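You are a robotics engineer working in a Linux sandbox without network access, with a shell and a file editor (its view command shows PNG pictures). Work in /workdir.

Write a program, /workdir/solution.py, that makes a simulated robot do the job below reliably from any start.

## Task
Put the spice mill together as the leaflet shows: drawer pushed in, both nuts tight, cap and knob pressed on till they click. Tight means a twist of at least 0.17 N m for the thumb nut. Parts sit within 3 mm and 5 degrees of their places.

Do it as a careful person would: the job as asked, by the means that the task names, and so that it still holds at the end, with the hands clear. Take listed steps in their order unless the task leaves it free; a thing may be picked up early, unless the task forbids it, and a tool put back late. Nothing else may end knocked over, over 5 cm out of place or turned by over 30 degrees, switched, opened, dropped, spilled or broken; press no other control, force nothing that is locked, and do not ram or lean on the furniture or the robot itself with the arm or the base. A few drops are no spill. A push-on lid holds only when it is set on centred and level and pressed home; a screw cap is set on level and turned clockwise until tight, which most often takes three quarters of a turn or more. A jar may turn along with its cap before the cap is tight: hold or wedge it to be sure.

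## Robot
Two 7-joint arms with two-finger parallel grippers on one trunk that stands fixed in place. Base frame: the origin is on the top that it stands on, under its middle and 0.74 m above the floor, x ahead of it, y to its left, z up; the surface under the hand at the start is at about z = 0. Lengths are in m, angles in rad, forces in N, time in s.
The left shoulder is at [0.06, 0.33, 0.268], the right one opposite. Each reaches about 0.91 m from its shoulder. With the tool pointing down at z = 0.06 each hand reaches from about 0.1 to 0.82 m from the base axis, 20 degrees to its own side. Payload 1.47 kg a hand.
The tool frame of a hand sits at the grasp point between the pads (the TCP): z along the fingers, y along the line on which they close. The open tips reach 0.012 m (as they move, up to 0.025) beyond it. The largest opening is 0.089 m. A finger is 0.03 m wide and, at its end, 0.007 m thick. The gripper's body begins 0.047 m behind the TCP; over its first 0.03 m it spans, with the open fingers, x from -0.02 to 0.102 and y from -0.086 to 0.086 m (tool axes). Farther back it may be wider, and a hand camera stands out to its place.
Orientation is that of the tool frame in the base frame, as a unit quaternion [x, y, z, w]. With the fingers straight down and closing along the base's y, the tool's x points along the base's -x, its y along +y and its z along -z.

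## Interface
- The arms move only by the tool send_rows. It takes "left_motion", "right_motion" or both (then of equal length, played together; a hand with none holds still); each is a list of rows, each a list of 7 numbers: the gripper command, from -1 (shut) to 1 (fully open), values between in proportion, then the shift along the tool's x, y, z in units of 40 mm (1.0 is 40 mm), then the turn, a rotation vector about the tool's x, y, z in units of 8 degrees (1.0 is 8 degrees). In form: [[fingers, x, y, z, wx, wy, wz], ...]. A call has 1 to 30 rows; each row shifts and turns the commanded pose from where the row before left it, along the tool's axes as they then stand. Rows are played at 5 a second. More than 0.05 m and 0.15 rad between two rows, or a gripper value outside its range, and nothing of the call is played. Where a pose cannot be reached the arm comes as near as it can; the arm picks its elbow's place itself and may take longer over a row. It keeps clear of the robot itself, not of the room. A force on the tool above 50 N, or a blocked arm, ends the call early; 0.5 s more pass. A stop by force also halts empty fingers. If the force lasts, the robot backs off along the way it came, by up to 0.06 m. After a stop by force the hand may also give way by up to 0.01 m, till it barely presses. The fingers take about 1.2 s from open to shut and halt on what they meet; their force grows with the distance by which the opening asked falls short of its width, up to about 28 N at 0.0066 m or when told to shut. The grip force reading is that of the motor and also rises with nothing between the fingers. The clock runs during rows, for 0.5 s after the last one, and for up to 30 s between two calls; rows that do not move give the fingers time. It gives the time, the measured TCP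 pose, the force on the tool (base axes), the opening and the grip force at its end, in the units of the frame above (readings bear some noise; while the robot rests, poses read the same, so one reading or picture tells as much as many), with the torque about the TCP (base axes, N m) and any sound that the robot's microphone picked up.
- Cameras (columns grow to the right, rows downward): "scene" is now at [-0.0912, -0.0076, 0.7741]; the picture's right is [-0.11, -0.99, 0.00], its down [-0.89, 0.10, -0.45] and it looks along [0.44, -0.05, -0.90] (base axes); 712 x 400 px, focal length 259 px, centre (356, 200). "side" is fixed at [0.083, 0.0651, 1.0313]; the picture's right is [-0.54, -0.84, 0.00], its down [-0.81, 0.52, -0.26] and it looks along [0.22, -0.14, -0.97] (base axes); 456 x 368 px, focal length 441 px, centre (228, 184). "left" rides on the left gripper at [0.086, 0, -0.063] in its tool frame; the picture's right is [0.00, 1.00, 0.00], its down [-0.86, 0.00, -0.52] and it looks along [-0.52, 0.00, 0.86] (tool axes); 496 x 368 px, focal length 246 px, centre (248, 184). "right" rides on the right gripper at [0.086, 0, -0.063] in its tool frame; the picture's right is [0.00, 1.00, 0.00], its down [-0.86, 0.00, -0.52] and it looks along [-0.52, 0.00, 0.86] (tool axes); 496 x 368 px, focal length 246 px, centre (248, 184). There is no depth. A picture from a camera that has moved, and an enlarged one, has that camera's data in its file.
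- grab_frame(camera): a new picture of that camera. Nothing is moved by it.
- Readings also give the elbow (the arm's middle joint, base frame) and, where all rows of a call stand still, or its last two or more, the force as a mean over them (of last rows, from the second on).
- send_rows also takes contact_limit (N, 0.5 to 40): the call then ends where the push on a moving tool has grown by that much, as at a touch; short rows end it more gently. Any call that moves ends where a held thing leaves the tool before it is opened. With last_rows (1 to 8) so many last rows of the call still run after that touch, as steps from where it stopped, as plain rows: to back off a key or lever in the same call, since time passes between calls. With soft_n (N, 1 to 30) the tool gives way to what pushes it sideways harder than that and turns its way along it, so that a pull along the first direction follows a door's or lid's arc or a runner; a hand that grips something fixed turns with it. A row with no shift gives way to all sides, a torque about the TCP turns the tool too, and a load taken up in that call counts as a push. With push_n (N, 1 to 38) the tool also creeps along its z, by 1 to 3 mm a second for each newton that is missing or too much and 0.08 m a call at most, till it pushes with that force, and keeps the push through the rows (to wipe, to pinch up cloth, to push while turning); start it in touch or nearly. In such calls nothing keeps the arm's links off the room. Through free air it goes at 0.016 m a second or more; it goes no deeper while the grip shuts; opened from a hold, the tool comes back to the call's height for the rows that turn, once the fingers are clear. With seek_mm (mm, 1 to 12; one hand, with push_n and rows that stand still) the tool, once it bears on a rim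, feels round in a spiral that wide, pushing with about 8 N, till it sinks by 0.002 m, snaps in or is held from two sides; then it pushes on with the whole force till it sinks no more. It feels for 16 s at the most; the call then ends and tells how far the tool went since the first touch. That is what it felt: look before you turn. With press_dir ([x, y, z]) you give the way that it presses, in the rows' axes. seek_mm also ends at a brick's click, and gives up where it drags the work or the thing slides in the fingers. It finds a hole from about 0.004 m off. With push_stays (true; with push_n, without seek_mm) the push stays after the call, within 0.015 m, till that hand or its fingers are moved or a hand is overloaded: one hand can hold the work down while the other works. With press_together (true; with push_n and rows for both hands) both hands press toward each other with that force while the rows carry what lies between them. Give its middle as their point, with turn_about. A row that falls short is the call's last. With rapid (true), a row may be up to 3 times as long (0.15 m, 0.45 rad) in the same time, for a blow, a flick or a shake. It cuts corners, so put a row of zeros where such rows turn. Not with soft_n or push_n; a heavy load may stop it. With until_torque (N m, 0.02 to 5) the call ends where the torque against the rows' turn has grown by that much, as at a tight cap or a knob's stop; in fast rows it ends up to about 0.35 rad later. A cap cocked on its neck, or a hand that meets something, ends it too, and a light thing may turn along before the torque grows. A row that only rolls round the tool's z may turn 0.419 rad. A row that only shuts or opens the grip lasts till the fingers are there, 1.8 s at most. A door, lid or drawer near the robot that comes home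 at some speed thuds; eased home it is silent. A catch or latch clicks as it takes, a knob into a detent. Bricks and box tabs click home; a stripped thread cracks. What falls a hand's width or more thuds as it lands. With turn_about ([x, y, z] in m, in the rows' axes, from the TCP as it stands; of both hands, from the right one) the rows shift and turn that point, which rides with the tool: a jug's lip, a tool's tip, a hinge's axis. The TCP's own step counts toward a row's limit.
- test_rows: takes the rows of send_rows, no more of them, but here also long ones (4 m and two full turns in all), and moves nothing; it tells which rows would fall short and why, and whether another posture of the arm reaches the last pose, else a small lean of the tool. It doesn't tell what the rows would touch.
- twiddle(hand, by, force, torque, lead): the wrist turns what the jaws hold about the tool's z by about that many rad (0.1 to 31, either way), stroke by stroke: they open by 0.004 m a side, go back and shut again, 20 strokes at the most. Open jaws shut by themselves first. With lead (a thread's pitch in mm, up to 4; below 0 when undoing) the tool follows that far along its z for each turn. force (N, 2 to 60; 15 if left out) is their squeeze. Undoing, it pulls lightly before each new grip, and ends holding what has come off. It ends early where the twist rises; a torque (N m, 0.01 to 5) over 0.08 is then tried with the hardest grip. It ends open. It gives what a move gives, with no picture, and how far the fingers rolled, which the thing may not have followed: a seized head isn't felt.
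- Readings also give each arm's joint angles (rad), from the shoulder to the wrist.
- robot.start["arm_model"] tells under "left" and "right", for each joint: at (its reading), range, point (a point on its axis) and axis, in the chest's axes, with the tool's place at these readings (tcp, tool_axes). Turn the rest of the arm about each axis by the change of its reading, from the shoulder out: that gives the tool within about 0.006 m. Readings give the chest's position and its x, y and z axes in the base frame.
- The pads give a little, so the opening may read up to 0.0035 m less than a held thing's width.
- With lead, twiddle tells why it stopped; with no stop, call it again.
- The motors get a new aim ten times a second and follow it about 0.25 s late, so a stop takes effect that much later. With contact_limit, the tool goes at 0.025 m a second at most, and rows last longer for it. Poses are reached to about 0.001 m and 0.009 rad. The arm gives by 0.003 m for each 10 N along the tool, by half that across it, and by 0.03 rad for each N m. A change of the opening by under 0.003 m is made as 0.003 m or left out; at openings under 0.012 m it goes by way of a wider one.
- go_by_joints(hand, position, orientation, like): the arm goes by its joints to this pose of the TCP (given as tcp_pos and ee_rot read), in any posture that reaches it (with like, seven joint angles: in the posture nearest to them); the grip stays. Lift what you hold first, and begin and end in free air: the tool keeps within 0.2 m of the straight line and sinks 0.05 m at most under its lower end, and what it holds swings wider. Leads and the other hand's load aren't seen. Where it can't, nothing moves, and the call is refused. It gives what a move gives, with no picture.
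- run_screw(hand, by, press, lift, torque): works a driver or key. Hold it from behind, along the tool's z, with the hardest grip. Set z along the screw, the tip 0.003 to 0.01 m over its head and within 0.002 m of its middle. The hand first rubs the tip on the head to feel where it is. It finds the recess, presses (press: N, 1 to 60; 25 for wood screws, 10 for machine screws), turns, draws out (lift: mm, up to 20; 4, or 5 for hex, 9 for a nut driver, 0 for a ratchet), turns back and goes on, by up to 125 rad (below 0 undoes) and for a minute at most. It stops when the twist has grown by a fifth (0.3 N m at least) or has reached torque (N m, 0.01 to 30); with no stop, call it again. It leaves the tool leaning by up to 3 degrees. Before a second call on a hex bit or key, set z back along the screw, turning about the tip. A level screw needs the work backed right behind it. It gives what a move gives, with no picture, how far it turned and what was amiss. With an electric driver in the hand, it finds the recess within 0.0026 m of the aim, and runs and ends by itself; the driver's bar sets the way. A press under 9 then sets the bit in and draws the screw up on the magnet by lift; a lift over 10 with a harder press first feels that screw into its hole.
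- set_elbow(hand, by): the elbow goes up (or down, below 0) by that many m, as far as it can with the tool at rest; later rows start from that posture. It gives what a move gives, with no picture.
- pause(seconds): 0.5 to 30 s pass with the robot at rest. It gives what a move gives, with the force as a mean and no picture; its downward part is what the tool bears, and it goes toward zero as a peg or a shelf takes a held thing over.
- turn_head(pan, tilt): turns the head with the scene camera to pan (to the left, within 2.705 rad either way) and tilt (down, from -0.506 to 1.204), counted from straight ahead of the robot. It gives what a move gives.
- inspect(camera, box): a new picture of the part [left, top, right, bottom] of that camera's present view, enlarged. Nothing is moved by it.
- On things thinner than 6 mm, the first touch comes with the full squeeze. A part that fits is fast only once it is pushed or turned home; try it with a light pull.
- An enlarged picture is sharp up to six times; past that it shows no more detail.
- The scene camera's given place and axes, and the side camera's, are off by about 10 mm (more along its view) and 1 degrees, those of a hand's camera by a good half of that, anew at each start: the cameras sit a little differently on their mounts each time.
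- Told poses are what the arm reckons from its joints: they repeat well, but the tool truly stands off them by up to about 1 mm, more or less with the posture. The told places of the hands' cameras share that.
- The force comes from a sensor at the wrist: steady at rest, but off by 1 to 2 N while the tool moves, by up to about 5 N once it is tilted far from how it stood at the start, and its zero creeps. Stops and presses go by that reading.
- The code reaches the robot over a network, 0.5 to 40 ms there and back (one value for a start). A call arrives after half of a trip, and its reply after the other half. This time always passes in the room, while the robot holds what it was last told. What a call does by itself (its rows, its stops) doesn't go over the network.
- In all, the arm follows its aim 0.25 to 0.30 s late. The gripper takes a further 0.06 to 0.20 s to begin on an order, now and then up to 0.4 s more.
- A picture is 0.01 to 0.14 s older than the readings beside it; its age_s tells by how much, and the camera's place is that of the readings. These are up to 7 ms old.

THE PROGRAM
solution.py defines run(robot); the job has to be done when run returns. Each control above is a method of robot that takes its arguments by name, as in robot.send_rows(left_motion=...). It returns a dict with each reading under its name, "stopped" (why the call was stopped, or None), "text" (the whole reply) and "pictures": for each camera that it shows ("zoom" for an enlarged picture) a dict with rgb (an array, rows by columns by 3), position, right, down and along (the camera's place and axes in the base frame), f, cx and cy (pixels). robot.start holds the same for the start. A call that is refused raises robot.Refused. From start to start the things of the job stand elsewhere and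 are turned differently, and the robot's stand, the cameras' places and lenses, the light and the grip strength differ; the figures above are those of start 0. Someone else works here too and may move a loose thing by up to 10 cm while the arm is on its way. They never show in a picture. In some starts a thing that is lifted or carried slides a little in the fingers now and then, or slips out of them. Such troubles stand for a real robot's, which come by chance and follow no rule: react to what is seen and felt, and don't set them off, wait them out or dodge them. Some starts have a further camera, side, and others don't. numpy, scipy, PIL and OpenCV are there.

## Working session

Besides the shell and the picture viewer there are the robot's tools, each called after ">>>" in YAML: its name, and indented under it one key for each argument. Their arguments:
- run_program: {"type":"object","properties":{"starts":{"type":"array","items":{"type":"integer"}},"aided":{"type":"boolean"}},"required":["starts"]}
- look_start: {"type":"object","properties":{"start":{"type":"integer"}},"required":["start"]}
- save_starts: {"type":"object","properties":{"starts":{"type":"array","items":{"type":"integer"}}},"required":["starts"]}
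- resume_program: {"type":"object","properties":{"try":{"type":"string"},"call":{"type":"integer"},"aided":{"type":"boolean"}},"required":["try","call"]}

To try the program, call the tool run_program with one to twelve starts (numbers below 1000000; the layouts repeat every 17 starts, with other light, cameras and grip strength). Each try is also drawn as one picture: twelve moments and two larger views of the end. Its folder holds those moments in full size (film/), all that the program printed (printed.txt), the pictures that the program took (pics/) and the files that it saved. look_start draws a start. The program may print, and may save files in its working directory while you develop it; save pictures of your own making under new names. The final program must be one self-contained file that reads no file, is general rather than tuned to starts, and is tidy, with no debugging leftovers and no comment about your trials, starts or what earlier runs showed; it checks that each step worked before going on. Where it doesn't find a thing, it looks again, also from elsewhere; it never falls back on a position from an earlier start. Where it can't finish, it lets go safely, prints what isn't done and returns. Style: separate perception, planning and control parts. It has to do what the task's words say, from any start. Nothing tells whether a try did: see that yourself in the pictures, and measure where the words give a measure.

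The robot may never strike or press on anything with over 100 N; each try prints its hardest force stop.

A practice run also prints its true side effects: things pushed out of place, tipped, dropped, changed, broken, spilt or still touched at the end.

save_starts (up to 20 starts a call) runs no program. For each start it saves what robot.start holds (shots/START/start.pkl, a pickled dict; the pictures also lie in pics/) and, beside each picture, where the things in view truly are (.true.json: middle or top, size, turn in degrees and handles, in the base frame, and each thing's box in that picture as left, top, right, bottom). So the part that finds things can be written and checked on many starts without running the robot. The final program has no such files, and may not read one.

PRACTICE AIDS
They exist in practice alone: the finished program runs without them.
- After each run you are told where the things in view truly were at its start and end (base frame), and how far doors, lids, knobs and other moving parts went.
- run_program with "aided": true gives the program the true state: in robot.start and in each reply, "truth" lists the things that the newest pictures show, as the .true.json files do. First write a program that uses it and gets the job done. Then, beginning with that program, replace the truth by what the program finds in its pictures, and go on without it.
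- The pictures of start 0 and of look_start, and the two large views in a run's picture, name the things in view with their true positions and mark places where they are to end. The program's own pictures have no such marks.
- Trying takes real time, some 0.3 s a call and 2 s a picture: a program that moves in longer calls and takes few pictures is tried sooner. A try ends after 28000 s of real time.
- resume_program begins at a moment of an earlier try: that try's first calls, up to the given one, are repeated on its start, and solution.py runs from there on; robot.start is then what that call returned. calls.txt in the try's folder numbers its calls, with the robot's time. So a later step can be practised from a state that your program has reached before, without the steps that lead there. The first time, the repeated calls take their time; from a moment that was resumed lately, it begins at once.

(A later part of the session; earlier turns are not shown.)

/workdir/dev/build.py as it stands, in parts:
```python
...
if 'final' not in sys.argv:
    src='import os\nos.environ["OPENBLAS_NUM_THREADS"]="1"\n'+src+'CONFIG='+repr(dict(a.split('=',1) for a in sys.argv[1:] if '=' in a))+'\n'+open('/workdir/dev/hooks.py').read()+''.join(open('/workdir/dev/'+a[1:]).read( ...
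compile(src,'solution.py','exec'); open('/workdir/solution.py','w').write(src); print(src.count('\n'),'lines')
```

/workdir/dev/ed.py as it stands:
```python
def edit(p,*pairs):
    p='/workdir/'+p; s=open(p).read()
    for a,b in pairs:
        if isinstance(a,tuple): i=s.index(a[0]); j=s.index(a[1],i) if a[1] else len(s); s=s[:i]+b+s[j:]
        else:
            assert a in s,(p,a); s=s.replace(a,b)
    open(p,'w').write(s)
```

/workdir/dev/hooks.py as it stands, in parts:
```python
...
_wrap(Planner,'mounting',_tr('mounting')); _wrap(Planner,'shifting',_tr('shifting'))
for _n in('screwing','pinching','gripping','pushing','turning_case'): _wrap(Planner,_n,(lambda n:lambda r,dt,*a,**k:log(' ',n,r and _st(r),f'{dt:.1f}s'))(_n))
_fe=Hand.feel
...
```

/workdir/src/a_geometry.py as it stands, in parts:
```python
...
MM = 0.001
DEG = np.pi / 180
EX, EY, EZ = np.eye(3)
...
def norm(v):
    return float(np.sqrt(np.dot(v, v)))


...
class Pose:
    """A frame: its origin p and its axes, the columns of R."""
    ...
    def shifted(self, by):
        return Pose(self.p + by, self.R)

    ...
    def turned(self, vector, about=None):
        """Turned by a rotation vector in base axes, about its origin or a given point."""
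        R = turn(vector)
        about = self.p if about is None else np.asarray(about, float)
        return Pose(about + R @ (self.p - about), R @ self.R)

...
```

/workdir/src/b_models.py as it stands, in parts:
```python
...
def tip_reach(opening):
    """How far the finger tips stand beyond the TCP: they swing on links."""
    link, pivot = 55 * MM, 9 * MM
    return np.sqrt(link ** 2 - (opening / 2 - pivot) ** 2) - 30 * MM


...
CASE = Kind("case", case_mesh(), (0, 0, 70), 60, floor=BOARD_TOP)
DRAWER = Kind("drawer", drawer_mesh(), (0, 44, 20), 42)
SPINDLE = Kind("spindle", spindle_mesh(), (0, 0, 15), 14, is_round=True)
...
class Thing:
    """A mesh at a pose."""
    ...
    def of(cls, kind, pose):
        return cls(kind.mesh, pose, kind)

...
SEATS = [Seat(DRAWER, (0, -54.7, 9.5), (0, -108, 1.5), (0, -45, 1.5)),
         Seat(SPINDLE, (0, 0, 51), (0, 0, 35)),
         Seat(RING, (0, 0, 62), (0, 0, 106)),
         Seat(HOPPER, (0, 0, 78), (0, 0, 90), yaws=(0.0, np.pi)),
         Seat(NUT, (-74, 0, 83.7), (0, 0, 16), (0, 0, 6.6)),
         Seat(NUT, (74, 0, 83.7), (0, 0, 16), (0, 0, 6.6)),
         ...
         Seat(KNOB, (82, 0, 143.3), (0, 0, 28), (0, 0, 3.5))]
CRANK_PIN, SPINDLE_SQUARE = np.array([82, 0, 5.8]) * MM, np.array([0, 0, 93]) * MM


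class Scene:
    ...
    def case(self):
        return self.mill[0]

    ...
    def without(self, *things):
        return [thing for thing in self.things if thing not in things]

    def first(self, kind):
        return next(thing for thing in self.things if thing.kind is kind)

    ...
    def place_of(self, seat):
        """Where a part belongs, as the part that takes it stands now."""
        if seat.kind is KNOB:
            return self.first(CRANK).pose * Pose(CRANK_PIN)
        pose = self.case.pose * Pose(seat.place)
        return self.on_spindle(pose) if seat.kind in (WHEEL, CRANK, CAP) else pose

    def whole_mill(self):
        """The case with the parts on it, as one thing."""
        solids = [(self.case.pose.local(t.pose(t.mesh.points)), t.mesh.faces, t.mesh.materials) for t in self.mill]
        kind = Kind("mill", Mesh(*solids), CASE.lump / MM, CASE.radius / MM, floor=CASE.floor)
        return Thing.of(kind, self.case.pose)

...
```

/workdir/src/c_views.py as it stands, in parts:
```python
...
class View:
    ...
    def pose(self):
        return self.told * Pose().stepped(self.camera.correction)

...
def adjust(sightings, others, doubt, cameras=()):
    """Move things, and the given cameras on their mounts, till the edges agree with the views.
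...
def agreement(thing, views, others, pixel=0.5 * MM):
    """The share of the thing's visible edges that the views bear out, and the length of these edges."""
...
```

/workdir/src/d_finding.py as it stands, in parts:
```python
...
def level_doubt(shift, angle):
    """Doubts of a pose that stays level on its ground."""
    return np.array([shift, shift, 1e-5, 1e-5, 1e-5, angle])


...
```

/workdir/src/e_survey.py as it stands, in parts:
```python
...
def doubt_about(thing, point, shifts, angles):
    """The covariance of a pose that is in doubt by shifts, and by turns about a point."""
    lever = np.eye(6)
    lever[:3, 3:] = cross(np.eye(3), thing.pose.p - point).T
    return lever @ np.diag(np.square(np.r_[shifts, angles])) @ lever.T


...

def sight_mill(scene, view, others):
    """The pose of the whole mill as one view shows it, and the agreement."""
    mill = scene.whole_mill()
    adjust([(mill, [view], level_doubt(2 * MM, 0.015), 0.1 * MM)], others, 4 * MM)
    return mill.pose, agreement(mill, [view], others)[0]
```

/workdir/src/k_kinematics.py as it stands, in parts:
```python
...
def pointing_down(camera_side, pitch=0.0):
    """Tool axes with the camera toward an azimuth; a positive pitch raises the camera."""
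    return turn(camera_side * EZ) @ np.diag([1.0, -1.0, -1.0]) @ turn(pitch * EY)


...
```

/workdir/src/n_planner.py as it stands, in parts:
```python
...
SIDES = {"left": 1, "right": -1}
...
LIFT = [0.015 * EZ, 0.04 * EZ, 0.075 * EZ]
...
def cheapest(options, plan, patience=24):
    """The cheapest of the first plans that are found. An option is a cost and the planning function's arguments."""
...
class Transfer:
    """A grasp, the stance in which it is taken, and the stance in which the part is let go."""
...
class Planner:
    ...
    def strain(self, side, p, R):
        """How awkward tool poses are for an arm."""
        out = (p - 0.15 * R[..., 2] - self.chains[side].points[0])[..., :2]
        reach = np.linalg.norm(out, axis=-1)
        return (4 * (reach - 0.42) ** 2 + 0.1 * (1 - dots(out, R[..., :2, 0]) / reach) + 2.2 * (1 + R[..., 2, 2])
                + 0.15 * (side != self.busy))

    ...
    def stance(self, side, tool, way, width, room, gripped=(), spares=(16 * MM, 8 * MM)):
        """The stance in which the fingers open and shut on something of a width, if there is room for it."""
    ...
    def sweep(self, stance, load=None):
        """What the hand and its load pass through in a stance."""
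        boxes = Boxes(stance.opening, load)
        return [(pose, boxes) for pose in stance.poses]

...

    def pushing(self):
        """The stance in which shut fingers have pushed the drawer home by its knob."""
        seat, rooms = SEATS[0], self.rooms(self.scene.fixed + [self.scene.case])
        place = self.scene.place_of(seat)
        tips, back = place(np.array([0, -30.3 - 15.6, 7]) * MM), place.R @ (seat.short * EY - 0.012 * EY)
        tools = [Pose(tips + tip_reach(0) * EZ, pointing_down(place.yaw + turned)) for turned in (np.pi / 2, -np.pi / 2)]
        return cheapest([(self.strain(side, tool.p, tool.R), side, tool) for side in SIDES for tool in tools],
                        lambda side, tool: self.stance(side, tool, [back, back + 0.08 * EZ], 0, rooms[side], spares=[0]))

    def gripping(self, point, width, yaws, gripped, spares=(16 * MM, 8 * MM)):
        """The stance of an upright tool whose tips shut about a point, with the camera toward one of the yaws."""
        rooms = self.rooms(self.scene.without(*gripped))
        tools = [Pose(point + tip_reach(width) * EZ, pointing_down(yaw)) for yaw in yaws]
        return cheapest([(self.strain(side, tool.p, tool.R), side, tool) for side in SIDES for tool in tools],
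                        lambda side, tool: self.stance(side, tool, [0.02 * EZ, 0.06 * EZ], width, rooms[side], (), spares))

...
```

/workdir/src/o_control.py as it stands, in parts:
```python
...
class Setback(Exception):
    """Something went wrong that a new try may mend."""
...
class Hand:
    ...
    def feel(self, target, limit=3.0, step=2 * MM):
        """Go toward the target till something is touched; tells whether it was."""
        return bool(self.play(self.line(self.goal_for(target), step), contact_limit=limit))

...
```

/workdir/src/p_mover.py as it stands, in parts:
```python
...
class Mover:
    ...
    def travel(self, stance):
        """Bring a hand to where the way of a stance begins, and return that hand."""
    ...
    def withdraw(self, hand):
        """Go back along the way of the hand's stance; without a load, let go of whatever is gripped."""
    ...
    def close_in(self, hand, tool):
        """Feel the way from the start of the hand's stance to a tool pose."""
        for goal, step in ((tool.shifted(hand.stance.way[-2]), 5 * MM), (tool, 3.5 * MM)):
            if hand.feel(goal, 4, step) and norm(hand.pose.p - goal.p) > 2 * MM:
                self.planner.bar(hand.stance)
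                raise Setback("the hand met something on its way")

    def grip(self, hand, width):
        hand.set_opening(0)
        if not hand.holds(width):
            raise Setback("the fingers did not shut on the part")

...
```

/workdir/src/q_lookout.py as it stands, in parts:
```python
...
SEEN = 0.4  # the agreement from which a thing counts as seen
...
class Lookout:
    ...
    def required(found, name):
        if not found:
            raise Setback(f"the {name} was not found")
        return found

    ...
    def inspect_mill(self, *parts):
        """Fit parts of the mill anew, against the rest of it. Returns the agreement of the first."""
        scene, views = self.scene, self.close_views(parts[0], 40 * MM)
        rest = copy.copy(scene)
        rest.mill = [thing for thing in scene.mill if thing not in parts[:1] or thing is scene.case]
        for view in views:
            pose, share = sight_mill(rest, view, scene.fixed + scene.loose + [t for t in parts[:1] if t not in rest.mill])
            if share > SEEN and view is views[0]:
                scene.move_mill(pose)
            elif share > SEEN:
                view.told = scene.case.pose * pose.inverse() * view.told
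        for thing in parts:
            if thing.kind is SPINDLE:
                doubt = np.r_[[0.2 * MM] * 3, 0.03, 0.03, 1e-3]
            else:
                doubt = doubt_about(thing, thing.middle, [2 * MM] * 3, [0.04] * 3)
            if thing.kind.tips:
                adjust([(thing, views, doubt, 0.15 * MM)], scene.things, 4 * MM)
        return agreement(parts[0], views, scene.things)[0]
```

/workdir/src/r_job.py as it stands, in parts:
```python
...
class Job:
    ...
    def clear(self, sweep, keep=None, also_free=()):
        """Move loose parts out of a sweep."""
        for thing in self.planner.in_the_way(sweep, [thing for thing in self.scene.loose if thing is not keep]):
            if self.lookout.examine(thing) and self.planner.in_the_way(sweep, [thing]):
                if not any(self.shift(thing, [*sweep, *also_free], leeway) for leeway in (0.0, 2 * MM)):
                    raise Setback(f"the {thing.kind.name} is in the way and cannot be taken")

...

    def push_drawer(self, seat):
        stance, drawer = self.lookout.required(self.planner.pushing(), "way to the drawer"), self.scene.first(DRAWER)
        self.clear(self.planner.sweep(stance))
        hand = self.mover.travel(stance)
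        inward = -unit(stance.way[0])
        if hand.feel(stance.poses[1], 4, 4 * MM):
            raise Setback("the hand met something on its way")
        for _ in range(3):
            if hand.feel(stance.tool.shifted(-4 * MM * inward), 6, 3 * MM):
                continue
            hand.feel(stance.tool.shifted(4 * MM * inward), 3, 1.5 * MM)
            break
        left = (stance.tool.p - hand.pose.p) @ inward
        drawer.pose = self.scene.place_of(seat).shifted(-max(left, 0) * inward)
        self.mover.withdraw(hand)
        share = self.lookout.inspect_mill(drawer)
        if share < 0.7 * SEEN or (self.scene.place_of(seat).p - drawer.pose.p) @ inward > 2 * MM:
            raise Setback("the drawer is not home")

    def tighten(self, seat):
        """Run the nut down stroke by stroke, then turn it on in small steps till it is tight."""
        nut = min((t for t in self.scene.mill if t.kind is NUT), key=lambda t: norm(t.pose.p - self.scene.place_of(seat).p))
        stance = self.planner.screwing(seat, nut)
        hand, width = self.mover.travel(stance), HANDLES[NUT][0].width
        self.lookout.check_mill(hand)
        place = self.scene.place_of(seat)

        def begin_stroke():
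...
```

View /tmp/m.jpg

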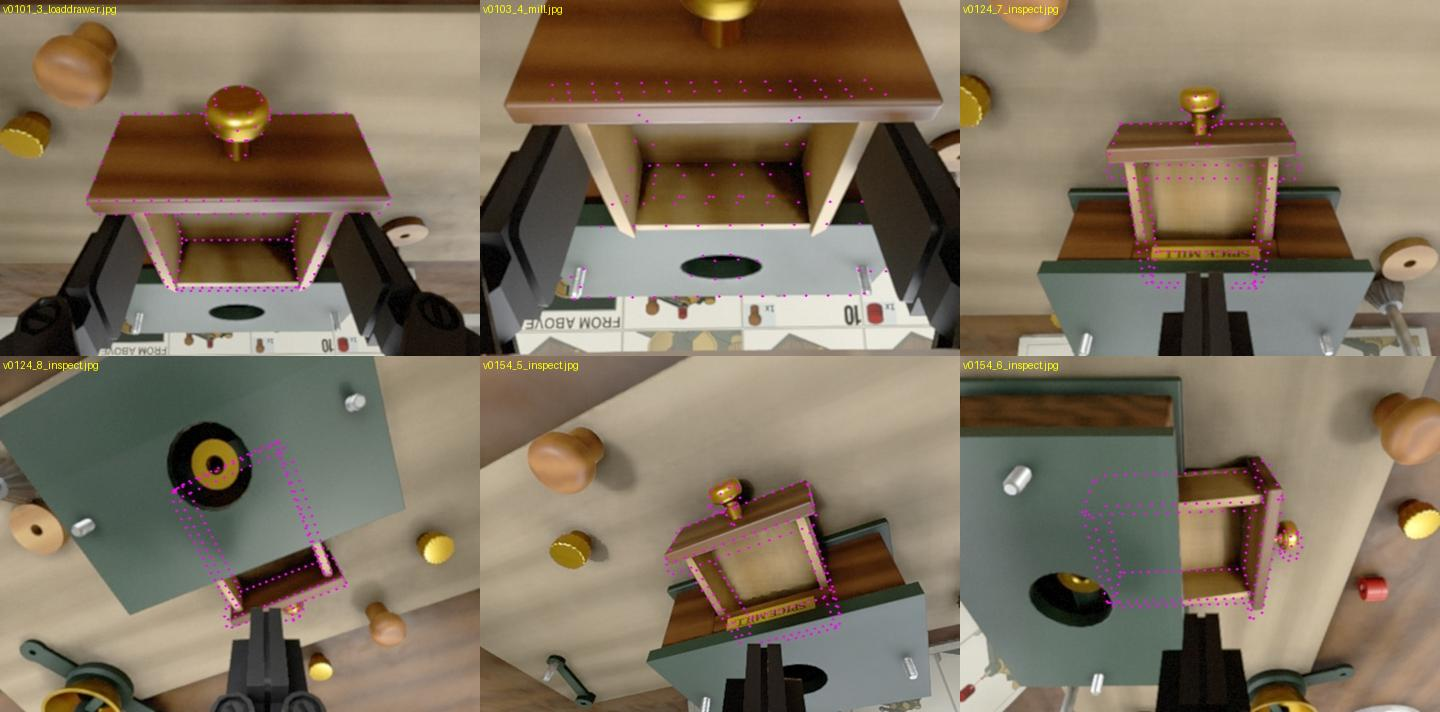

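```bash
cd /workdir; cat src/c_views.py src/d_finding.py
```

```text
# ======================================================================================
# Perception: pictures, and fitting shapes to their edges
# ======================================================================================
class Camera:
    """What is known of one camera: how it sits off its told place, and its colour cast."""

    def __init__(self, shift, lean):
        self.doubt = np.repeat([shift, lean], 3)
        self.correction, self.expected, self.covariance = np.zeros(6), np.zeros(6), np.diag(self.doubt ** 2)
        self.cast = np.ones(3, np.float32)


class View:
    """A picture with its camera, and the parts of the robot that may stand in it."""

    def __init__(self, camera, told, focal, centre, rgb, body):
        self.camera, self.told, self.focal, self.centre = camera, told, focal, centre
        self.rgb, self.body = rgb, body

    @classmethod
    def of(cls, camera, tiles, body):
        """One view from rows of enlarged pictures that adjoin."""
        rgb, first = np.vstack([np.hstack([tile["rgb"] for tile in row]) for row in tiles]), tiles[0][0]
        told = Pose(first["position"], orthonormal(np.array([first[k] for k in ("right", "down", "along")]).T))
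        return cls(camera, told, float(first["f"]), np.array([first["cx"], first["cy"]]) - 0.5, rgb, body)

    @property
    def pose(self):
        return self.told * Pose().stepped(self.camera.correction)

    def project(self, points):
        seen = self.pose.local(points)
        return seen[..., :2] / np.maximum(seen[..., 2:], 1e-3) * self.focal + self.centre

    def contains(self, pixels, border=0):
        size = np.array(self.rgb.shape[1::-1])
        return ((pixels >= border) & (pixels <= size - 1 - border)).all(-1)

    def pixel_at(self, point):
        return max(self.pose.local(point)[2], 0.02) / self.focal

    def around(self, points, margin, pixel):
        """The part of this view that shows the points, with pixels no finer than asked; or None."""
        corners = self.project((np.reshape(points, (-1, 1, 3)) + CUBE * margin * 0.7).reshape(-1, 3))
        size = np.array(self.rgb.shape[1::-1])
        low, high = (np.clip(c, 0, size).astype(int) for c in (corners.min(0), corners.max(0)))
        scale = min(1.0, self.pixel_at(np.reshape(points, (-1, 3)).mean(0)) / pixel)
        if (high - low).min() * scale < 12:
            return None
        rgb = self.rgb[low[1]:high[1], low[0]:high[0]].astype(np.float32)
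        rgb = cv2.resize(rgb, None, fx=scale, fy=scale, interpolation=cv2.INTER_AREA)
        return View(self.camera, self.told, self.focal * scale, (self.centre - low + 0.5) * scale - 0.5, rgb, self.body)

    def tones(self):
        """The picture in a scale that makes edges alike in light and shade."""
        return cv2.GaussianBlur(np.sqrt(self.rgb.astype(np.float32) / 255), (0, 0), 0.8)

    def edges(self):
        """The strength of the edge at each pixel, and the direction across it."""
        gx, gy = (cv2.Sobel(self.tones, -1, *order, scale=1 / 8) for order in ((1, 0), (0, 1)))
        xx, xy, yy = dots(gx, gx), dots(gx, gy), dots(gy, gy)
        return np.clip((np.sqrt(xx + yy) - 0.006) / 0.02, 0, 1), np.arctan2(2 * xy, xx - yy) / 2

    def near_edge(self):
        return cv2.dilate((self.edges()[0] > 0.5).astype(np.uint8), np.ones((5, 5)))

    def read(self, layer, points):
        """What a layer of the picture's size holds at the points, and which of them are in the picture."""
        pixels = np.rint(self.project(points)).astype(int)
        inside = self.contains(pixels)
        return layer[pixels[:, 1] * inside, pixels[:, 0] * inside].astype(np.float32), inside

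    def meets(self, points, things):
        return met_behind(self.pose.p, points, [*things, *self.body])

    def shows(self, points, things):
        return self.contains(self.project(points), 3) & (self.meets(points, things)[0] > -1.5 * MM)

    def nearest_edges(self, points, tangents, reach):
        """Offsets in pixels to the edges next to the points, their strength, and pixels per metre of shift."""
        pixels, pose = self.project(points), self.pose
        along = self.project(points + 0.01 * tangents) - pixels
        along /= np.linalg.norm(along, axis=1, keepdims=True) + 1e-12
        across = along[:, ::-1] * [-1, 1]
        steps = np.arange(-reach - 2, reach + 3)
        line = pixels[:, None] + across[:, None] * steps[:, None]
        profile = sum(cv2.remap(self.tones, (line + along[:, None] * aside).astype(np.float32), None,
                                cv2.INTER_LINEAR, borderMode=cv2.BORDER_REPLICATE) for aside in (-1.5, 0, 1.5)) / 3
        slope = np.linalg.norm(profile[:, 2:] - profile[:, :-2], axis=2) / 2
        peaks = (slope[:, 1:-1] >= slope[:, :-2]) & (slope[:, 1:-1] > slope[:, 2:])
        merit = peaks * np.minimum(slope[:, 1:-1], 0.04) * np.exp(-0.5 * (steps[2:-2] / (0.6 * reach)) ** 2)
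        best, rows = merit.argmax(1), np.arange(len(points))
        a, b, c = (slope[rows, best + k] for k in range(3))
        offsets = steps[2:-2][best] + np.clip(0.5 * (a - c) / np.minimum(a - 2 * b + c, -1e-9), -0.5, 0.5)
        strength = np.clip((b - 0.005) / 0.015, 0, 1) * (merit.max(1) > 0)
        seen = pose.local(points)
        rates = np.c_[across, -dots(across, seen[:, :2]) / seen[:, 2]] * self.focal / seen[:, 2:]
        return offsets, strength, rates @ pose.R.T


def edge_evidence(view, thing, others, reach, count=220):
    """The thing's edges that a view shows: places, lengths, and what nearest_edges tells of them."""
    points, tangents, lengths = thing.mesh.outline(thing.pose.local(view.pose.p), count)
    points, tangents = thing.pose(points), tangents @ thing.pose.R.T
    shown = view.shows(points, others)
    if not shown.any():
        return None
    return points[shown], lengths[shown], *view.nearest_edges(points[shown], tangents[shown], reach)


def edge_equations(view, thing, others, reach, shake):
    """Normal equations for the step of the thing's pose that brings its edges onto those in the view."""
    evidence = edge_evidence(view, thing, others, reach)
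    if evidence is None:
        return np.zeros((6, 6)), np.zeros(6)
    points, lengths, offsets, strength, rates = evidence
    spread = max(0.35 * reach, 0.2 * MM / view.pixel_at(thing.middle))
    weights = strength * lengths / (6 * MM) / (1 + (offsets / spread) ** 2) ** 2 / spread ** 2
    jacobian = np.c_[rates, cross(points - thing.pose.p, rates)]
    H, b = jacobian.T @ (jacobian * weights[:, None]), jacobian.T @ (weights * offsets)
    softened = np.linalg.inv(np.eye(6) + H * np.repeat([shake, 2 * shake], 3) ** 2)
    return softened @ H, softened @ b


def stages(doubt):
    """Pixel sizes and reaches that close in on edges which are off by up to the doubt."""
    pixels = [p * MM for p in (4, 2, 1, 0.5) if p * MM < doubt / 2]
    return [(pixel, (5, 4, 3)) for pixel in pixels] + [(0.25 * MM, (4, 3, 3, 2))]


def adjust(sightings, others, doubt, cameras=()):
    """Move things, and the given cameras on their mounts, till the edges agree with the views.

    A sighting is a thing, its views, the doubts of its pose (six numbers or a covariance) and how far
    the cameras may shake against it. Returns the covariance of the first thing's pose.
    """
    expected = [thing.pose for thing, *_ in sightings]
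    doubts = [sighting[2] for sighting in sightings] + [camera.covariance for camera in cameras]
    prior = block_diag(*(np.linalg.inv(d if np.ndim(d) == 2 else np.diag(np.square(d))) for d in doubts))
    slots = np.eye(len(prior)).reshape(-1, 6, len(prior))
    for pixel, reaches in stages(doubt):
        crops = [[view.around(thing.corners, 10 * pixel + 2 * MM, pixel) for view in views]
                 for thing, views, *_ in sightings]
        for reach in reaches:
            moved = [pose.step_to(thing.pose) for pose, (thing, *_) in zip(expected, sightings)]
            H, b = prior.copy(), -prior @ np.concatenate(moved + [c.correction - c.expected for c in cameras])
            for k, (thing, _, _, shake) in enumerate(sightings):
                for view in filter(None, crops[k]):
                    h, g = edge_equations(view, thing, [t for t in others if t is not thing], reach, shake)
                    slot = slots[k]
                    if view.camera in cameras:
                        R, arm = view.pose.R, thing.pose.p - view.pose.p
                        carried = np.block([[R, cross(R.T, arm).T], [np.zeros((3, 3)), R]])
                        slot = slot - carried @ slots[len(sightings) + cameras.index(view.camera)]
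                    H, b = H + slot.T @ h @ slot, b + slot.T @ g
            steps = np.linalg.solve(H, b).reshape(-1, 6)
            for (thing, *_), step in zip(sightings, steps):
                thing.pose = thing.pose.stepped(step)
            for camera, step in zip(cameras, steps[len(sightings):]):
                camera.correction = camera.correction + step
    covariances = slots @ np.linalg.inv(H) @ slots.transpose(0, 2, 1)
    for camera, covariance in zip(cameras, covariances[len(sightings):]):
        camera.expected, camera.covariance = camera.correction, covariance
    return covariances[0]


def agreement(thing, views, others, pixel=0.5 * MM):
    """The share of the thing's visible edges that the views bear out, and the length of these edges."""
    found = total = 0.0
    for view in filter(None, (v.around(thing.corners, 6 * MM, pixel) for v in views)):
        evidence = edge_evidence(view, thing, [t for t in others if t is not thing], 3)
        if evidence:
            _, lengths, offsets, strength, _ = evidence
            found += lengths @ (strength * np.exp(-0.5 * (offsets / 1.2) ** 2))
            total += lengths.sum()
    return found / max(total, 1e-9), total
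# ======================================================================================
# Perception: finding things by their colours and edges
# ======================================================================================
# Each material from shade to gleam, and how widely its red and its yellow tint spread.
PALETTE = {
    GREEN: ((0.04, 0.04), [(8, 13, 7), (33, 43, 34), (63, 78, 68), (91, 106, 95), (128, 138, 131), (165, 168, 165)]),
    BRASS: ((0.06, 0.30), [(46, 21, 0), (87, 54, 4), (141, 102, 12), (185, 145, 35), (236, 205, 75), (255, 250, 170)]),
    RED: ((0.25, 0.10), [(51, 6, 2), (95, 12, 6), (155, 45, 38), (185, 72, 64), (215, 110, 100)]),
    BEECH: ((0.05, 0.12), [(50, 19, 3), (85, 43, 12), (130, 77, 35), (162, 105, 64), (188, 130, 88), (215, 155, 115)]),
    STEEL: ((0.04, 0.05), [(26, 21, 14), (51, 44, 35), (77, 71, 63), (105, 101, 98), (140, 137, 136), (230, 230, 230)]),
    WALNUT: ((0.11, 0.14), [(4, 2, 1), (24, 9, 2), (48, 22, 7), (63, 33, 12), (82, 48, 22)]),
    PINE: ((0.04, 0.10), [(43, 22, 3), (70, 45, 14), (94, 68, 31), (120, 90, 49), (160, 128, 85), (204, 173, 128)]),
    BOARD: ((0.02, 0.03), [(45, 35, 21), (80, 66, 47), (112, 96, 75), (145, 126, 101), (205, 181, 149)]),
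    PAPER: ((0.03, 0.04), [(125, 123, 113), (190, 188, 178), (255, 255, 250)]),
    ROBOT: ((0.05, 0.06), [(12, 11, 11), (45, 42, 44), (75, 70, 74)]),
    TABLE: ((0.06, 0.08), [(25, 12, 5), (61, 35, 17), (80, 53, 32), (104, 76, 56), (126, 99, 81), (151, 127, 112)]),
}
BOARD_TINT = np.array([1.152, 1.0, 0.798])
COLOUR_LOW, COLOUR_STEP, COLOUR_BINS = np.array([-0.7, -0.5, 2.3]), np.array([0.025, 0.025, 0.14]), (100, 110, 26)
DIRECTIONS = 8
EYES = np.array([heading(2.399963 * k) * np.sqrt(1 - z * z) + z * EZ
                 for k, z in enumerate(np.linspace(-0.998, 0.998, 400))])
TABLE_X, TABLE_Y = (-0.08, 0.70), (-0.62, 0.62)


def colour_bins(rgb):
    r, g, b = np.moveaxis(np.log(np.maximum(rgb, 0) + 10), -1, 0)
    bins = np.rint((np.stack([r - g, g - b, g], -1) - COLOUR_LOW) / COLOUR_STEP).astype(int)
    return np.ravel_multi_index(np.moveaxis(bins, -1, 0), COLOUR_BINS, mode="clip")


@functools.cache
def colour_table():
    """For each colour and material a vote, from -1 (some other material) to 1 (this one)."""
    likely = []
    for spread, shades in PALETTE.values():
        path = np.vstack([np.linspace(a, b, 20) for a, b in zip(shades, shades[1:])])
        counts = np.bincount(colour_bins(path), minlength=np.prod(COLOUR_BINS)).reshape(COLOUR_BINS) / len(path)
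        blur = np.r_[spread, 0.22] / COLOUR_STEP
        likely.append((gaussian_filter(counts, blur) + 0.2 * gaussian_filter(counts, blur + [3, 4, 1])).ravel())
    likely = np.array(likely, np.float32).T
    common = likely * [1 if m in (TABLE, BOARD) else 0 if m in (PAPER, ROBOT) else 0.25 for m in PALETTE]
    rivals = np.stack([np.delete(common, m, 1).max(1) for m in PALETTE], 1)
    return np.clip(np.log((likely + 1e-6) / (rivals + 1e-6)) / 2, -1, 1).astype(np.float32)


def colour_votes(view, rgb):
    return colour_table()[colour_bins(rgb / view.camera.cast)]


def explains(behind, material):
    """Whether a known thing's material accounts for a vote for the other material."""
    return (behind == material) | (behind == PAPER) | (behind == ROBOT) & np.isin(material, (STEEL, GREEN, PAPER))


def balance_colours(views, board, others):
    """Learn each camera's colour cast from the board."""
    points = board.pose(board.mesh.patches(EZ, 600)[0])
    for camera in {view.camera for view in views}:
        seen = np.vstack([view.read(view.rgb, points[view.shows(points, others)])[0]
                          for view in views if view.camera is camera])
        if len(seen) > 50:
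            camera.cast = (np.median((seen + 1) / (seen[:, 1:2] + 1), 0) / BOARD_TINT).astype(np.float32)


class Clues:
    """A piece of a view as layers: edges by their direction, then the votes for each material."""

    def __init__(self, view, others, slack):
        self.view = view
        strength, angle = view.edges()
        edges = strength[..., None] * np.cos(angle[..., None] - np.arange(DIRECTIONS) * np.pi / DIRECTIONS) ** 6
        if slack:
            edges = cv2.GaussianBlur(cv2.dilate(edges, np.ones((2 * slack + 1,) * 2)), (0, 0), slack)
        votes = colour_votes(view, cv2.GaussianBlur(view.rgb, (0, 0), 0.6))
        height, width = angle.shape
        v, u = np.mgrid[1:height + 2:3, 1:width + 2:3].reshape(2, -1)
        ahead = np.c_[(np.c_[u, v] - view.centre) / view.focal, np.ones(len(u))]
        behind, material = view.meets(view.pose(ahead), others)
        depth = 1 + behind / np.linalg.norm(ahead, axis=1)
        cell = np.arange(height)[:, None] // 3 * len(set(u)) + np.arange(width) // 3
        explained = explains(material[cell, None], np.arange(len(PALETTE)))
        layers = np.dstack([edges - 0.35, np.where(explained, np.minimum(votes, 0), votes)])
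        self.layers = np.pad(layers.astype(np.float32), ((1, 1), (1, 1), (0, 0)))
        self.depth = np.pad(depth[cell], 1).astype(np.float32)

    def sketch(self, thing, count):
        return sketch(thing.kind, thing.pose.local(self.view.pose.p), count)[None]

    def score(self, kind, turns, lumps, rows=None):
        """How well the thing is borne out, for each turn (first index) and each place of its lump."""
        view, centre = self.view, lumps.mean(1)
        if rows is None:
            toward = np.einsum("mi,mij->mj", view.pose.p - centre, turns)
            rows = np.array([template(kind, k) for k in (toward @ EYES.T).argmax(1)])
        points = rows[..., :3] @ turns.transpose(0, 2, 1) + centre[:, None]
        pixels = view.project(points)
        along = view.project(points + rows[..., 3:6] @ turns.transpose(0, 2, 1)) - pixels
        direction = np.rint(np.arctan2(along[..., 0], -along[..., 1]) * DIRECTIONS / np.pi) % DIRECTIONS
        layer = np.where(rows[..., 6] < 0, direction, rows[..., 6] + DIRECTIONS).astype(np.int32)
        shifts = (view.project(lumps) - view.project(centre)[:, None]).astype(np.float32)
        height, width, count = self.layers.shape
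        u, v = (np.clip(((pixels[:, None, :, k] + 1.5).astype(np.float32) + shifts[:, :, None, k]).astype(np.int32),
                        0, size - 1) for k, size in enumerate((width, height)))
        cell = v * width + u
        shown = self.depth.take(cell) > (view.pose.local(points)[:, None, :, 2] - 0.3 * kind.radius).astype(np.float32)
        return (self.layers.take(cell * count + layer[:, None]) * shown @ rows[..., 7:])[..., 0]


def sketch(kind, eye, count):
    """What the eye should see of a thing, as rows of: a point from its lump, a tangent, a material, a weight.

    Edges have the material -1. Just outside the outline, the colour that lies inside it counts against the thing.
    """
    face, materials, areas = kind.mesh.patches(eye, count)
    edge, tangents, lengths = kind.mesh.outline(eye, 2 * count)
    aside = cross(tangents, edge - eye)
    sides = (edge + np.multiply.outer([1, -1], units(aside)) * 0.12 * kind.radius)[:, ::2]
    met = kind.mesh.cast(eye, units(sides - eye).reshape(-1, 3))[1].reshape(2, -1)
    rim = (met < 0).sum(0) == 1
    found = np.vstack([np.c_[face, 0 * face, materials, areas / kind.radius],
                       np.c_[edge, 0.1 * tangents, -np.ones(len(edge)), lengths],
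                       *(np.c_[side, 0 * side, met.max(0), np.where(here < 0, -0.6, 0.6) * lengths[::2]][rim]
                         for side, here in zip(sides, met))])[:4 * count]
    rows = np.zeros((4 * count, 8), np.float32)
    rows[:len(found)] = (found - np.r_[kind.lump, np.zeros(5)]) / np.r_[np.ones(7), kind.radius]
    return rows


@functools.cache
def template(kind, eye):
    """A sparse sketch of a thing as one of the EYES sees it."""
    return sketch(kind, kind.lump + EYES[eye] * (0.3 + 2 * kind.radius), 48)


@functools.cache
def turns_of(kind, widest):
    """The ways in which a thing may lie, tilted by up to the widest angle."""
    step = max(0.3 * kind.radius / np.linalg.norm(kind.mesh.points - kind.lump, axis=1).max(), 6 * DEG)
    spins = [0] if kind.is_round else np.linspace(0, 2 * np.pi, int(2 * np.pi / step), endpoint=False)
    lean = np.pi / 2 / np.ceil(np.pi / 2 / step) if kind.is_round else 18 * DEG
    return np.array([turn(tilt * heading(way)) @ turn(spin * EZ)
                     for tilt in np.arange(0, widest + 0.01, lean)
                     for way in np.linspace(0, 2 * np.pi, int(2 * np.pi * np.sin(tilt) / lean + 1), endpoint=False)
                     for spin in spins], np.float32)


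def likely_spots(kind, views, others, count, xs=TABLE_X, ys=TABLE_Y):
    """Places where the views show the colours of the thing's lump, the best first."""
    def smooth(values, width=2):
        return gaussian_filter(values.reshape(cells.shape[:2]), width, mode="constant").ravel()

    step = kind.radius / 3.5
    cells = np.stack(np.meshgrid(np.arange(*xs, step), np.arange(*ys, step), [0.0], indexing="ij"), -1)[:, :, 0]
    cells[..., 2] = (ground(cells, others) if kind.tips else kind.floor) + kind.lump[2]
    points, total = cells.reshape(-1, 3), 0
    materials = np.unique(kind.mesh.materials[np.linalg.norm(kind.mesh.points[kind.mesh.faces].mean(1) - kind.lump,
                                                             axis=1) < 2 * kind.radius])
    for view in views:
        rgb, inside = view.read(view.rgb, points)
        votes = np.maximum(colour_votes(view, rgb)[:, materials].max(1), -0.3) * inside
        lit = np.flatnonzero(votes > 0)
        behind, material = view.meets(points[lit], others)
        votes[lit[(behind < 0) | explains(material[:, None], materials).any(1)]] = 0
        edged = view.read(view.near_edge, points)[0] if kind.tips else np.ones(len(points))
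        total = total + (smooth(votes) - 0.8 * smooth(np.maximum(votes, 0), 7)) * np.minimum(smooth(edged) / 0.3, 1)
    spots = []
    while len(spots) < count and total.max() > 0:
        spots.append(points[total.argmax()])
        total[np.linalg.norm(points[:, :2] - spots[-1][:2], axis=1) < 1.1 * kind.radius] = 0
    return spots


def clues_about(points, margin, pixel, views, others, slack):
    return [Clues(piece, others, slack) for view in views if (piece := view.around(points, margin, pixel))]


def guesses_at(kind, spot, turns, views, others, count):
    """The poses about a spot that the views bear out best, each with its score; no two alike."""
    reach = np.linalg.norm(kind.mesh.points - kind.lump, axis=1).max()
    clues = clues_about(spot, 1.3 * (reach + 0.6 * kind.radius), kind.radius / 13, views, others, 1)
    shifts = np.array([(x, y, 0) for x in range(-3, 4) for y in range(-3, 4)]) * 0.2 * kind.radius
    feet = kind.mesh.cloud[np.linspace(0, len(kind.mesh.cloud) - 1, 120).astype(int)] - kind.lump
    best = []
    for some in np.array_split(turns, len(turns) // 100 + 1):
        lumps = np.tile(spot * [1, 1, 0] + shifts, (len(some), 1, 1))
        points = lumps[:, :, None] + (feet @ some.transpose(0, 2, 1))[:, None]
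        lumps[..., 2] = (ground(points, others) - points[..., 2]).max(2) if kind.tips else kind.floor + kind.lump[2]
        scores = sum((clue.score(kind, some, lumps) for clue in clues), np.zeros(lumps.shape[:2]))
        best += [(score.max(), Pose(lump[score.argmax()] - R @ kind.lump, R))
                 for score, lump, R in zip(scores, lumps, some)]
    guesses, axes = [], slice(2 if kind.is_round else 0, 3)
    for score, pose in sorted(best, key=lambda guess: -guess[0]):
        if all(dots(pose.R.T[axes], other.R.T[axes]).min() < np.cos(35 * DEG) for _, other in guesses):
            guesses.append((score, pose))
            if len(guesses) == count:
                break
    return guesses


def climb(sightings, pivot, doubt, rounds=7, tries=400):
    """The motion about the pivot, within the doubt, after which things agree best with their clues."""
    sketches = [(thing, clue, clue.sketch(thing, 80)) for thing, clues in sightings for clue in clues]
    random, middle, spread = np.random.default_rng(0), np.zeros(6), np.eye(6)
    for _ in range(rounds):
        draws = random.multivariate_normal(middle, spread, tries)
        shifts, turns = (draws * doubt)[:, :3], Rotation.from_rotvec((draws * doubt)[:, 3:]).as_matrix()
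        scores = -0.02 * dots(draws, draws)
        for thing, clue, rows in sketches:
            lumps = pivot + shifts + turns @ (thing.pose(thing.kind.lump) - pivot)
            scores += clue.score(thing.kind, turns @ thing.pose.R, lumps[:, None], rows)[:, 0]
        best = draws[np.argsort(-scores)[:tries // 16]]
        middle, spread = best.mean(0), 1.5 * np.cov(best.T)
    return Pose(pivot).stepped(middle * doubt) * Pose(-pivot)


def aim_camera(view, landmarks, others):
    """Correct a camera roughly, so that its view shows the landmarks where they are."""
    corners = np.vstack([thing.corners for thing in landmarks])
    radius = min(thing.kind.radius for thing in landmarks)
    for pixel, share in ((radius / 10, 1.0), (radius / 25, 0.5)):
        clues = clues_about(corners, 12 * pixel, pixel, [view], others, 1)
        motion = climb([(thing, clues) for thing in landmarks], view.pose.p, view.camera.doubt * share, tries=800)
        view.camera.correction = Pose().step_to(view.told.inverse() * motion.inverse() * view.pose)


def level_doubt(shift, angle):
    """Doubts of a pose that stays level on its ground."""
    return np.array([shift, shift, 1e-5, 1e-5, 1e-5, angle])


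def merit(thing, views, others):
    """The score of a fitted thing, less what it floats over or sinks into the ground."""
    kind, points = thing.kind, thing.cloud
    clues = clues_about(thing.corners, 0.3 * kind.radius, kind.radius / 30, views, others, 0)
    score = sum(clue.score(kind, thing.pose.R[None], thing.pose(kind.lump)[None, None], clue.sketch(thing, 500))[0, 0]
                for clue in clues)
    gap = abs(np.percentile(points[:, 2] - ground(points, others), 1)) if kind.tips else 0
    return score - max(gap / MM - 2, 0) * 0.3 * len(clues)


def clashes(thing, others):
    """Whether the thing's lump lies where some other thing is."""
    lump = thing.pose(thing.kind.lump)
    return any(np.linalg.norm(other.mesh.cloud - other.pose.local(lump), axis=1).min() < 0.25 * thing.kind.radius
               for other in others if other.kind and other.kind.tips)


def settle(thing, views, others):
    """Set a fitted thing exactly level on the ground where the views bear that out as well."""
    kind, up = thing.kind, np.sign(thing.pose.R[2, 2]) * EZ
    if abs(thing.pose.R[2, 2]) > np.cos(15 * DEG):
        flat = Thing.of(kind, thing.pose.turned(turn_vector(turn_between(thing.pose.R[:, 2], up)), thing.middle))
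        flat.pose = flat.pose.raised((ground(flat.cloud, others) - flat.cloud[:, 2]).max())
        adjust([(flat, views, level_doubt(2 * MM, 0.05), 0.5 * MM)], others, 2 * MM)
        if agreement(flat, views, others)[0] > agreement(thing, views, others)[0] - 0.03:
            thing.pose = flat.pose
    if kind.is_round:
        thing.pose = thing.pose * level((0, 0, 0), azimuth(thing.pose.R[2]))


def find(kind, spots, turns, views, others, count=6):
    """Fitted things of a kind at the spots, with their merit, the best first."""
    guesses = [guess for spot in spots for guess in guesses_at(kind, spot, turns, views, others, 4)]
    found = []
    for _, pose in sorted(guesses, key=lambda guess: -guess[0])[:count]:
        thing = Thing.of(kind, pose)
        doubt = np.repeat([0.3 * kind.radius, 0.2], 3) if kind.tips else level_doubt(0.4 * kind.radius, 0.1)
        if not kind.tips:
            clues = clues_about(thing.corners, kind.radius, kind.radius / 20, views, others, 1)
            thing.pose = climb([(thing, clues)], thing.middle, doubt) * pose
        adjust([(thing, views, doubt, 0.5 * MM)], others, 0.25 * kind.radius)
        if not clashes(thing, others):
            found.append((merit(thing, views, others), thing))
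    return sorted(found, key=lambda entry: -entry[0])
```

```bash
cd /workdir; cat dev/ed.py; cat > /tmp/e.py <<'EOF'
import sys; sys.path.insert(0,'/workdir/dev')
from ed import edit
edit('src/b_models.py',
 ("CRANK_PIN, SPINDLE_SQUARE = np.array([82, 0, 5.8]) * MM, np.array([0, 0, 93]) * MM",
  "CRANK_PIN, SPINDLE_SQUARE = np.array([82, 0, 5.8]) * MM, np.array([0, 0, 93]) * MM\n"
  "DRAWER_KNOB, DRAWER_KNOB_WIDTH, SILL = np.array([0, -24.3, 21]) * MM, 20 * MM, np.array([0, -59.8, 9]) * MM"))
edit('src/n_planner.py',
 (("    def pushing(self):","    def gripping(self"),
'''    def pushing(self, knob):
        """A transfer of the drawer's knob from where it is to where it belongs."""
        rooms, place = self.rooms(self.scene.fixed + [self.scene.case]), self.scene.place_of(SEATS[0])
        over = (tip_reach(DRAWER_KNOB_WIDTH) - 7 * MM) * EZ

        def plan(side, R):
            take, leave = (self.stance(side, Pose(point + over, R), LIFT, DRAWER_KNOB_WIDTH, rooms[side])
                           for point in (knob, place(DRAWER_KNOB + 1.5 * MM * EZ)))
            return take and leave and Transfer(None, take, leave)

        turns = [pointing_down(place.yaw + angle) for angle in (np.pi / 2, -np.pi / 2)]
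        return cheapest([(self.strain(side, knob, R), side, R) for side in SIDES for R in turns], plan)

'''))
edit('src/e_survey.py',
 (("def sight_mill(",None),
'''def refit_drawer(drawer, case, views, others):
    """Fit the drawer as it may lie in the case: at any depth, and level or with its front sunk over the sill."""
    def share(pose):
        return agreement(Thing.of(DRAWER, pose), views, others, 2 * MM)[0]

    poses = [case.pose * Pose(SEATS[0].place - out * MM * EY).turned(sunk * DEG * EX, SILL)
             for out in range(0, 60, 3) for sunk in (0, 5, 10) if sunk < out / 3 + 1]
    drawer.pose = max(poses, key=share)
    adjust([(drawer, views, doubt_about(drawer, case.pose(SILL), [2 * MM] * 3, [0.04] * 3), 0.15 * MM)], others, 4 * MM)


def sight_mill(scene, view, others):
    """The pose of the whole mill as one view shows it, and the agreement."""
    tries = []
    for shift, angle in ((0.8 * MM, 0.004), (4 * MM, 0.04)):
        mill = scene.whole_mill()
        adjust([(mill, [view], level_doubt(shift, angle), 0.3 * MM)], others, 2 * shift)
        tries.append((agreement(mill, [view], others)[0] - 0.1 * len(tries), mill.pose))
    return max(tries, key=lambda entry: entry[0])[::-1]
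'''))
edit('src/q_lookout.py',
 ('''        for thing in parts:
            if thing.kind is SPINDLE:
                doubt = np.r_[[0.2 * MM] * 3, 0.03, 0.03, 1e-3]
            else:
                doubt = doubt_about(thing, thing.middle, [2 * MM] * 3, [0.04] * 3)
            if thing.kind.tips:
                adjust([(thing, views, doubt, 0.15 * MM)], scene.things, 4 * MM)
''','''        for thing in parts:
            if thing.kind is DRAWER:
                refit_drawer(thing, scene.case, views, scene.without(thing))
            elif thing.kind is SPINDLE:
                adjust([(thing, views, np.r_[[0.2 * MM] * 3, 0.03, 0.03, 1e-3], 0.15 * MM)], scene.things, 4 * MM)
            elif thing.kind is not CASE:
                adjust([(thing, views, doubt_about(thing, thing.middle, [2 * MM] * 3, [0.04] * 3), 0.15 * MM)],
                       scene.things, 4 * MM)
'''))
edit('src/r_job.py',
 (("    def push_drawer(self, seat):","    def tighten(self"),
'''    def push_drawer(self, seat):
        """Take the drawer by its knob, lift its front, which sinks while it stands out, and push it home."""
        drawer = self.scene.first(DRAWER)
        for _ in range(3):
            if self.lookout.inspect_mill(drawer) < 0.7 * SEEN:
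                raise Setback("the drawer is not seen in the case")
            place, knob = self.scene.place_of(seat), drawer.pose(DRAWER_KNOB)
            if norm(knob - place(DRAWER_KNOB)) < 2.2 * MM:
                return
            transfer = self.lookout.required(self.planner.pushing(knob), "way to the drawer")
            self.clear(self.planner.sweep(transfer.take) + self.planner.sweep(transfer.leave))
            hand, home, inward = self.mover.travel(transfer.take), transfer.leave.tool, place.R @ EY
            self.mover.close_in(hand, transfer.take.tool)
            self.mover.grip(hand, DRAWER_KNOB_WIDTH)
            hand.feel(home.shifted((hand.pose.p - home.p) @ inward * inward), 6, 3 * MM)
            hand.feel(home.shifted(-4 * MM * inward), 6, 4 * MM)
            hand.feel(home.shifted(3 * MM * inward), 4, 1.5 * MM)
            drawer.pose, hand.stance = place.shifted(hand.pose.p - home.p), transfer.leave
            self.mover.withdraw(hand)
        raise Setback("the drawer is not home")

'''))
edit('dev/hooks.py',
 ("for _n in('screwing','pinching','gripping','pushing','turning_case')","for _n in('screwing','pinching','gripping','turning_case')"))
EOF
python3 /tmp/e.py && python3 dev/build.py resume=/workdir/runs/025_start0/state0109.pkl
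```

```text
def edit(p,*pairs):
    p='/workdir/'+p; s=open(p).read()
    for a,b in pairs:
        if isinstance(a,tuple): i=s.index(a[0]); j=s.index(a[1],i) if a[1] else len(s); s=s[:i]+b+s[j:]
        else:
            assert a in s,(p,a); s=s.replace(a,b)
    open(p,'w').write(s)
2630 lines
```

>>> resume_program:
  try: "025_start0"
  call: 109
  aided: true

```text
start 0: the program ran to its end; ended at 313 s after 71 calls; force stops 0; side effects: none; picture: runs/026_start0/film.png
truly, at the start (base frame, m): spice mill case middle [0.38, -0.03, 0.058], turned -90.0 degrees; mill drawer middle [0.207, -0.291, 0.033], turned 63.0 degrees; cone spindle middle [0.426, 0.122, 0.067], turned 7.0 degrees; burr ring middle [0.381, 0.277, 0.025], turned 158.0 degrees; mill hopper middle [0.225, 0.194, 0.038], turned -156.0 degrees; setting wheel middle [0.468, -0.154, 0.016], turned 110.0 degrees; mill crank middle [0.411, -0.314, 0.025], turned 159.0 degrees; thumb nut middle [0.287, -0.059, 0.023], turned -139.0 degrees; thumb nut middle [0.256, -0.156, 0.023], turned -143.0 degrees; spindle cap middle [0.165, 0.042, 0.01], turned 95.0 degrees; crank knob middle [0.204, -0.101, 0.032], turned -69.0 degrees; spice mill leaflet middle [0.609, -0.01, 0.133], turned -88.0 degrees; spice mill board middle [0.33, -0.03, 0.011], turned -90.0 degrees
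truly, at the end (base frame, m): spice mill case middle [0.38, -0.03, 0.058], turned -90.0 degrees; mill drawer middle [0.307, -0.031, 0.041], turned -88.0 degrees; cone spindle middle [0.426, 0.122, 0.067], turned 7.0 degrees; burr ring middle [0.381, 0.277, 0.025], turned 159.0 degrees; mill hopper middle [0.225, 0.194, 0.038], turned -156.0 degrees; setting wheel middle [0.468, -0.154, 0.016], turned 110.0 degrees; mill crank middle [0.411, -0.314, 0.025], turned 159.0 degrees; thumb nut middle [0.16, -0.031, 0.011], turned -50.0 degrees; thumb nut middle [0.256, -0.156, 0.023], turned -143.0 degrees; spindle cap middle [0.165, 0.042, 0.01], turned 95.0 degrees; crank knob middle [0.204, -0.101, 0.032], turned -68.0 degrees
Trying to push the drawer home: the hand met something on its way.
Trying to push the drawer home: the hand met something on its way.
Trying to push the drawer home: the hand met something on its way.
Trying to push the drawer home: the hand met something on its way.
Trying to push the drawer home: the way to the drawer was not found.
Trying to push the drawer home: the way to the drawer was not found.
Trying to push the drawer home: the way to the drawer was not found.
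Not done: push the drawer home; put the spindle in; put the burr ring in; put the hopper on; start the first nut; tighten the first nut; start the second nut; tighten the second nut; put the setting wheel on; put the crank on; put the cap on; press the cap till it clicks; put the knob on; press the knob till it clicks
```

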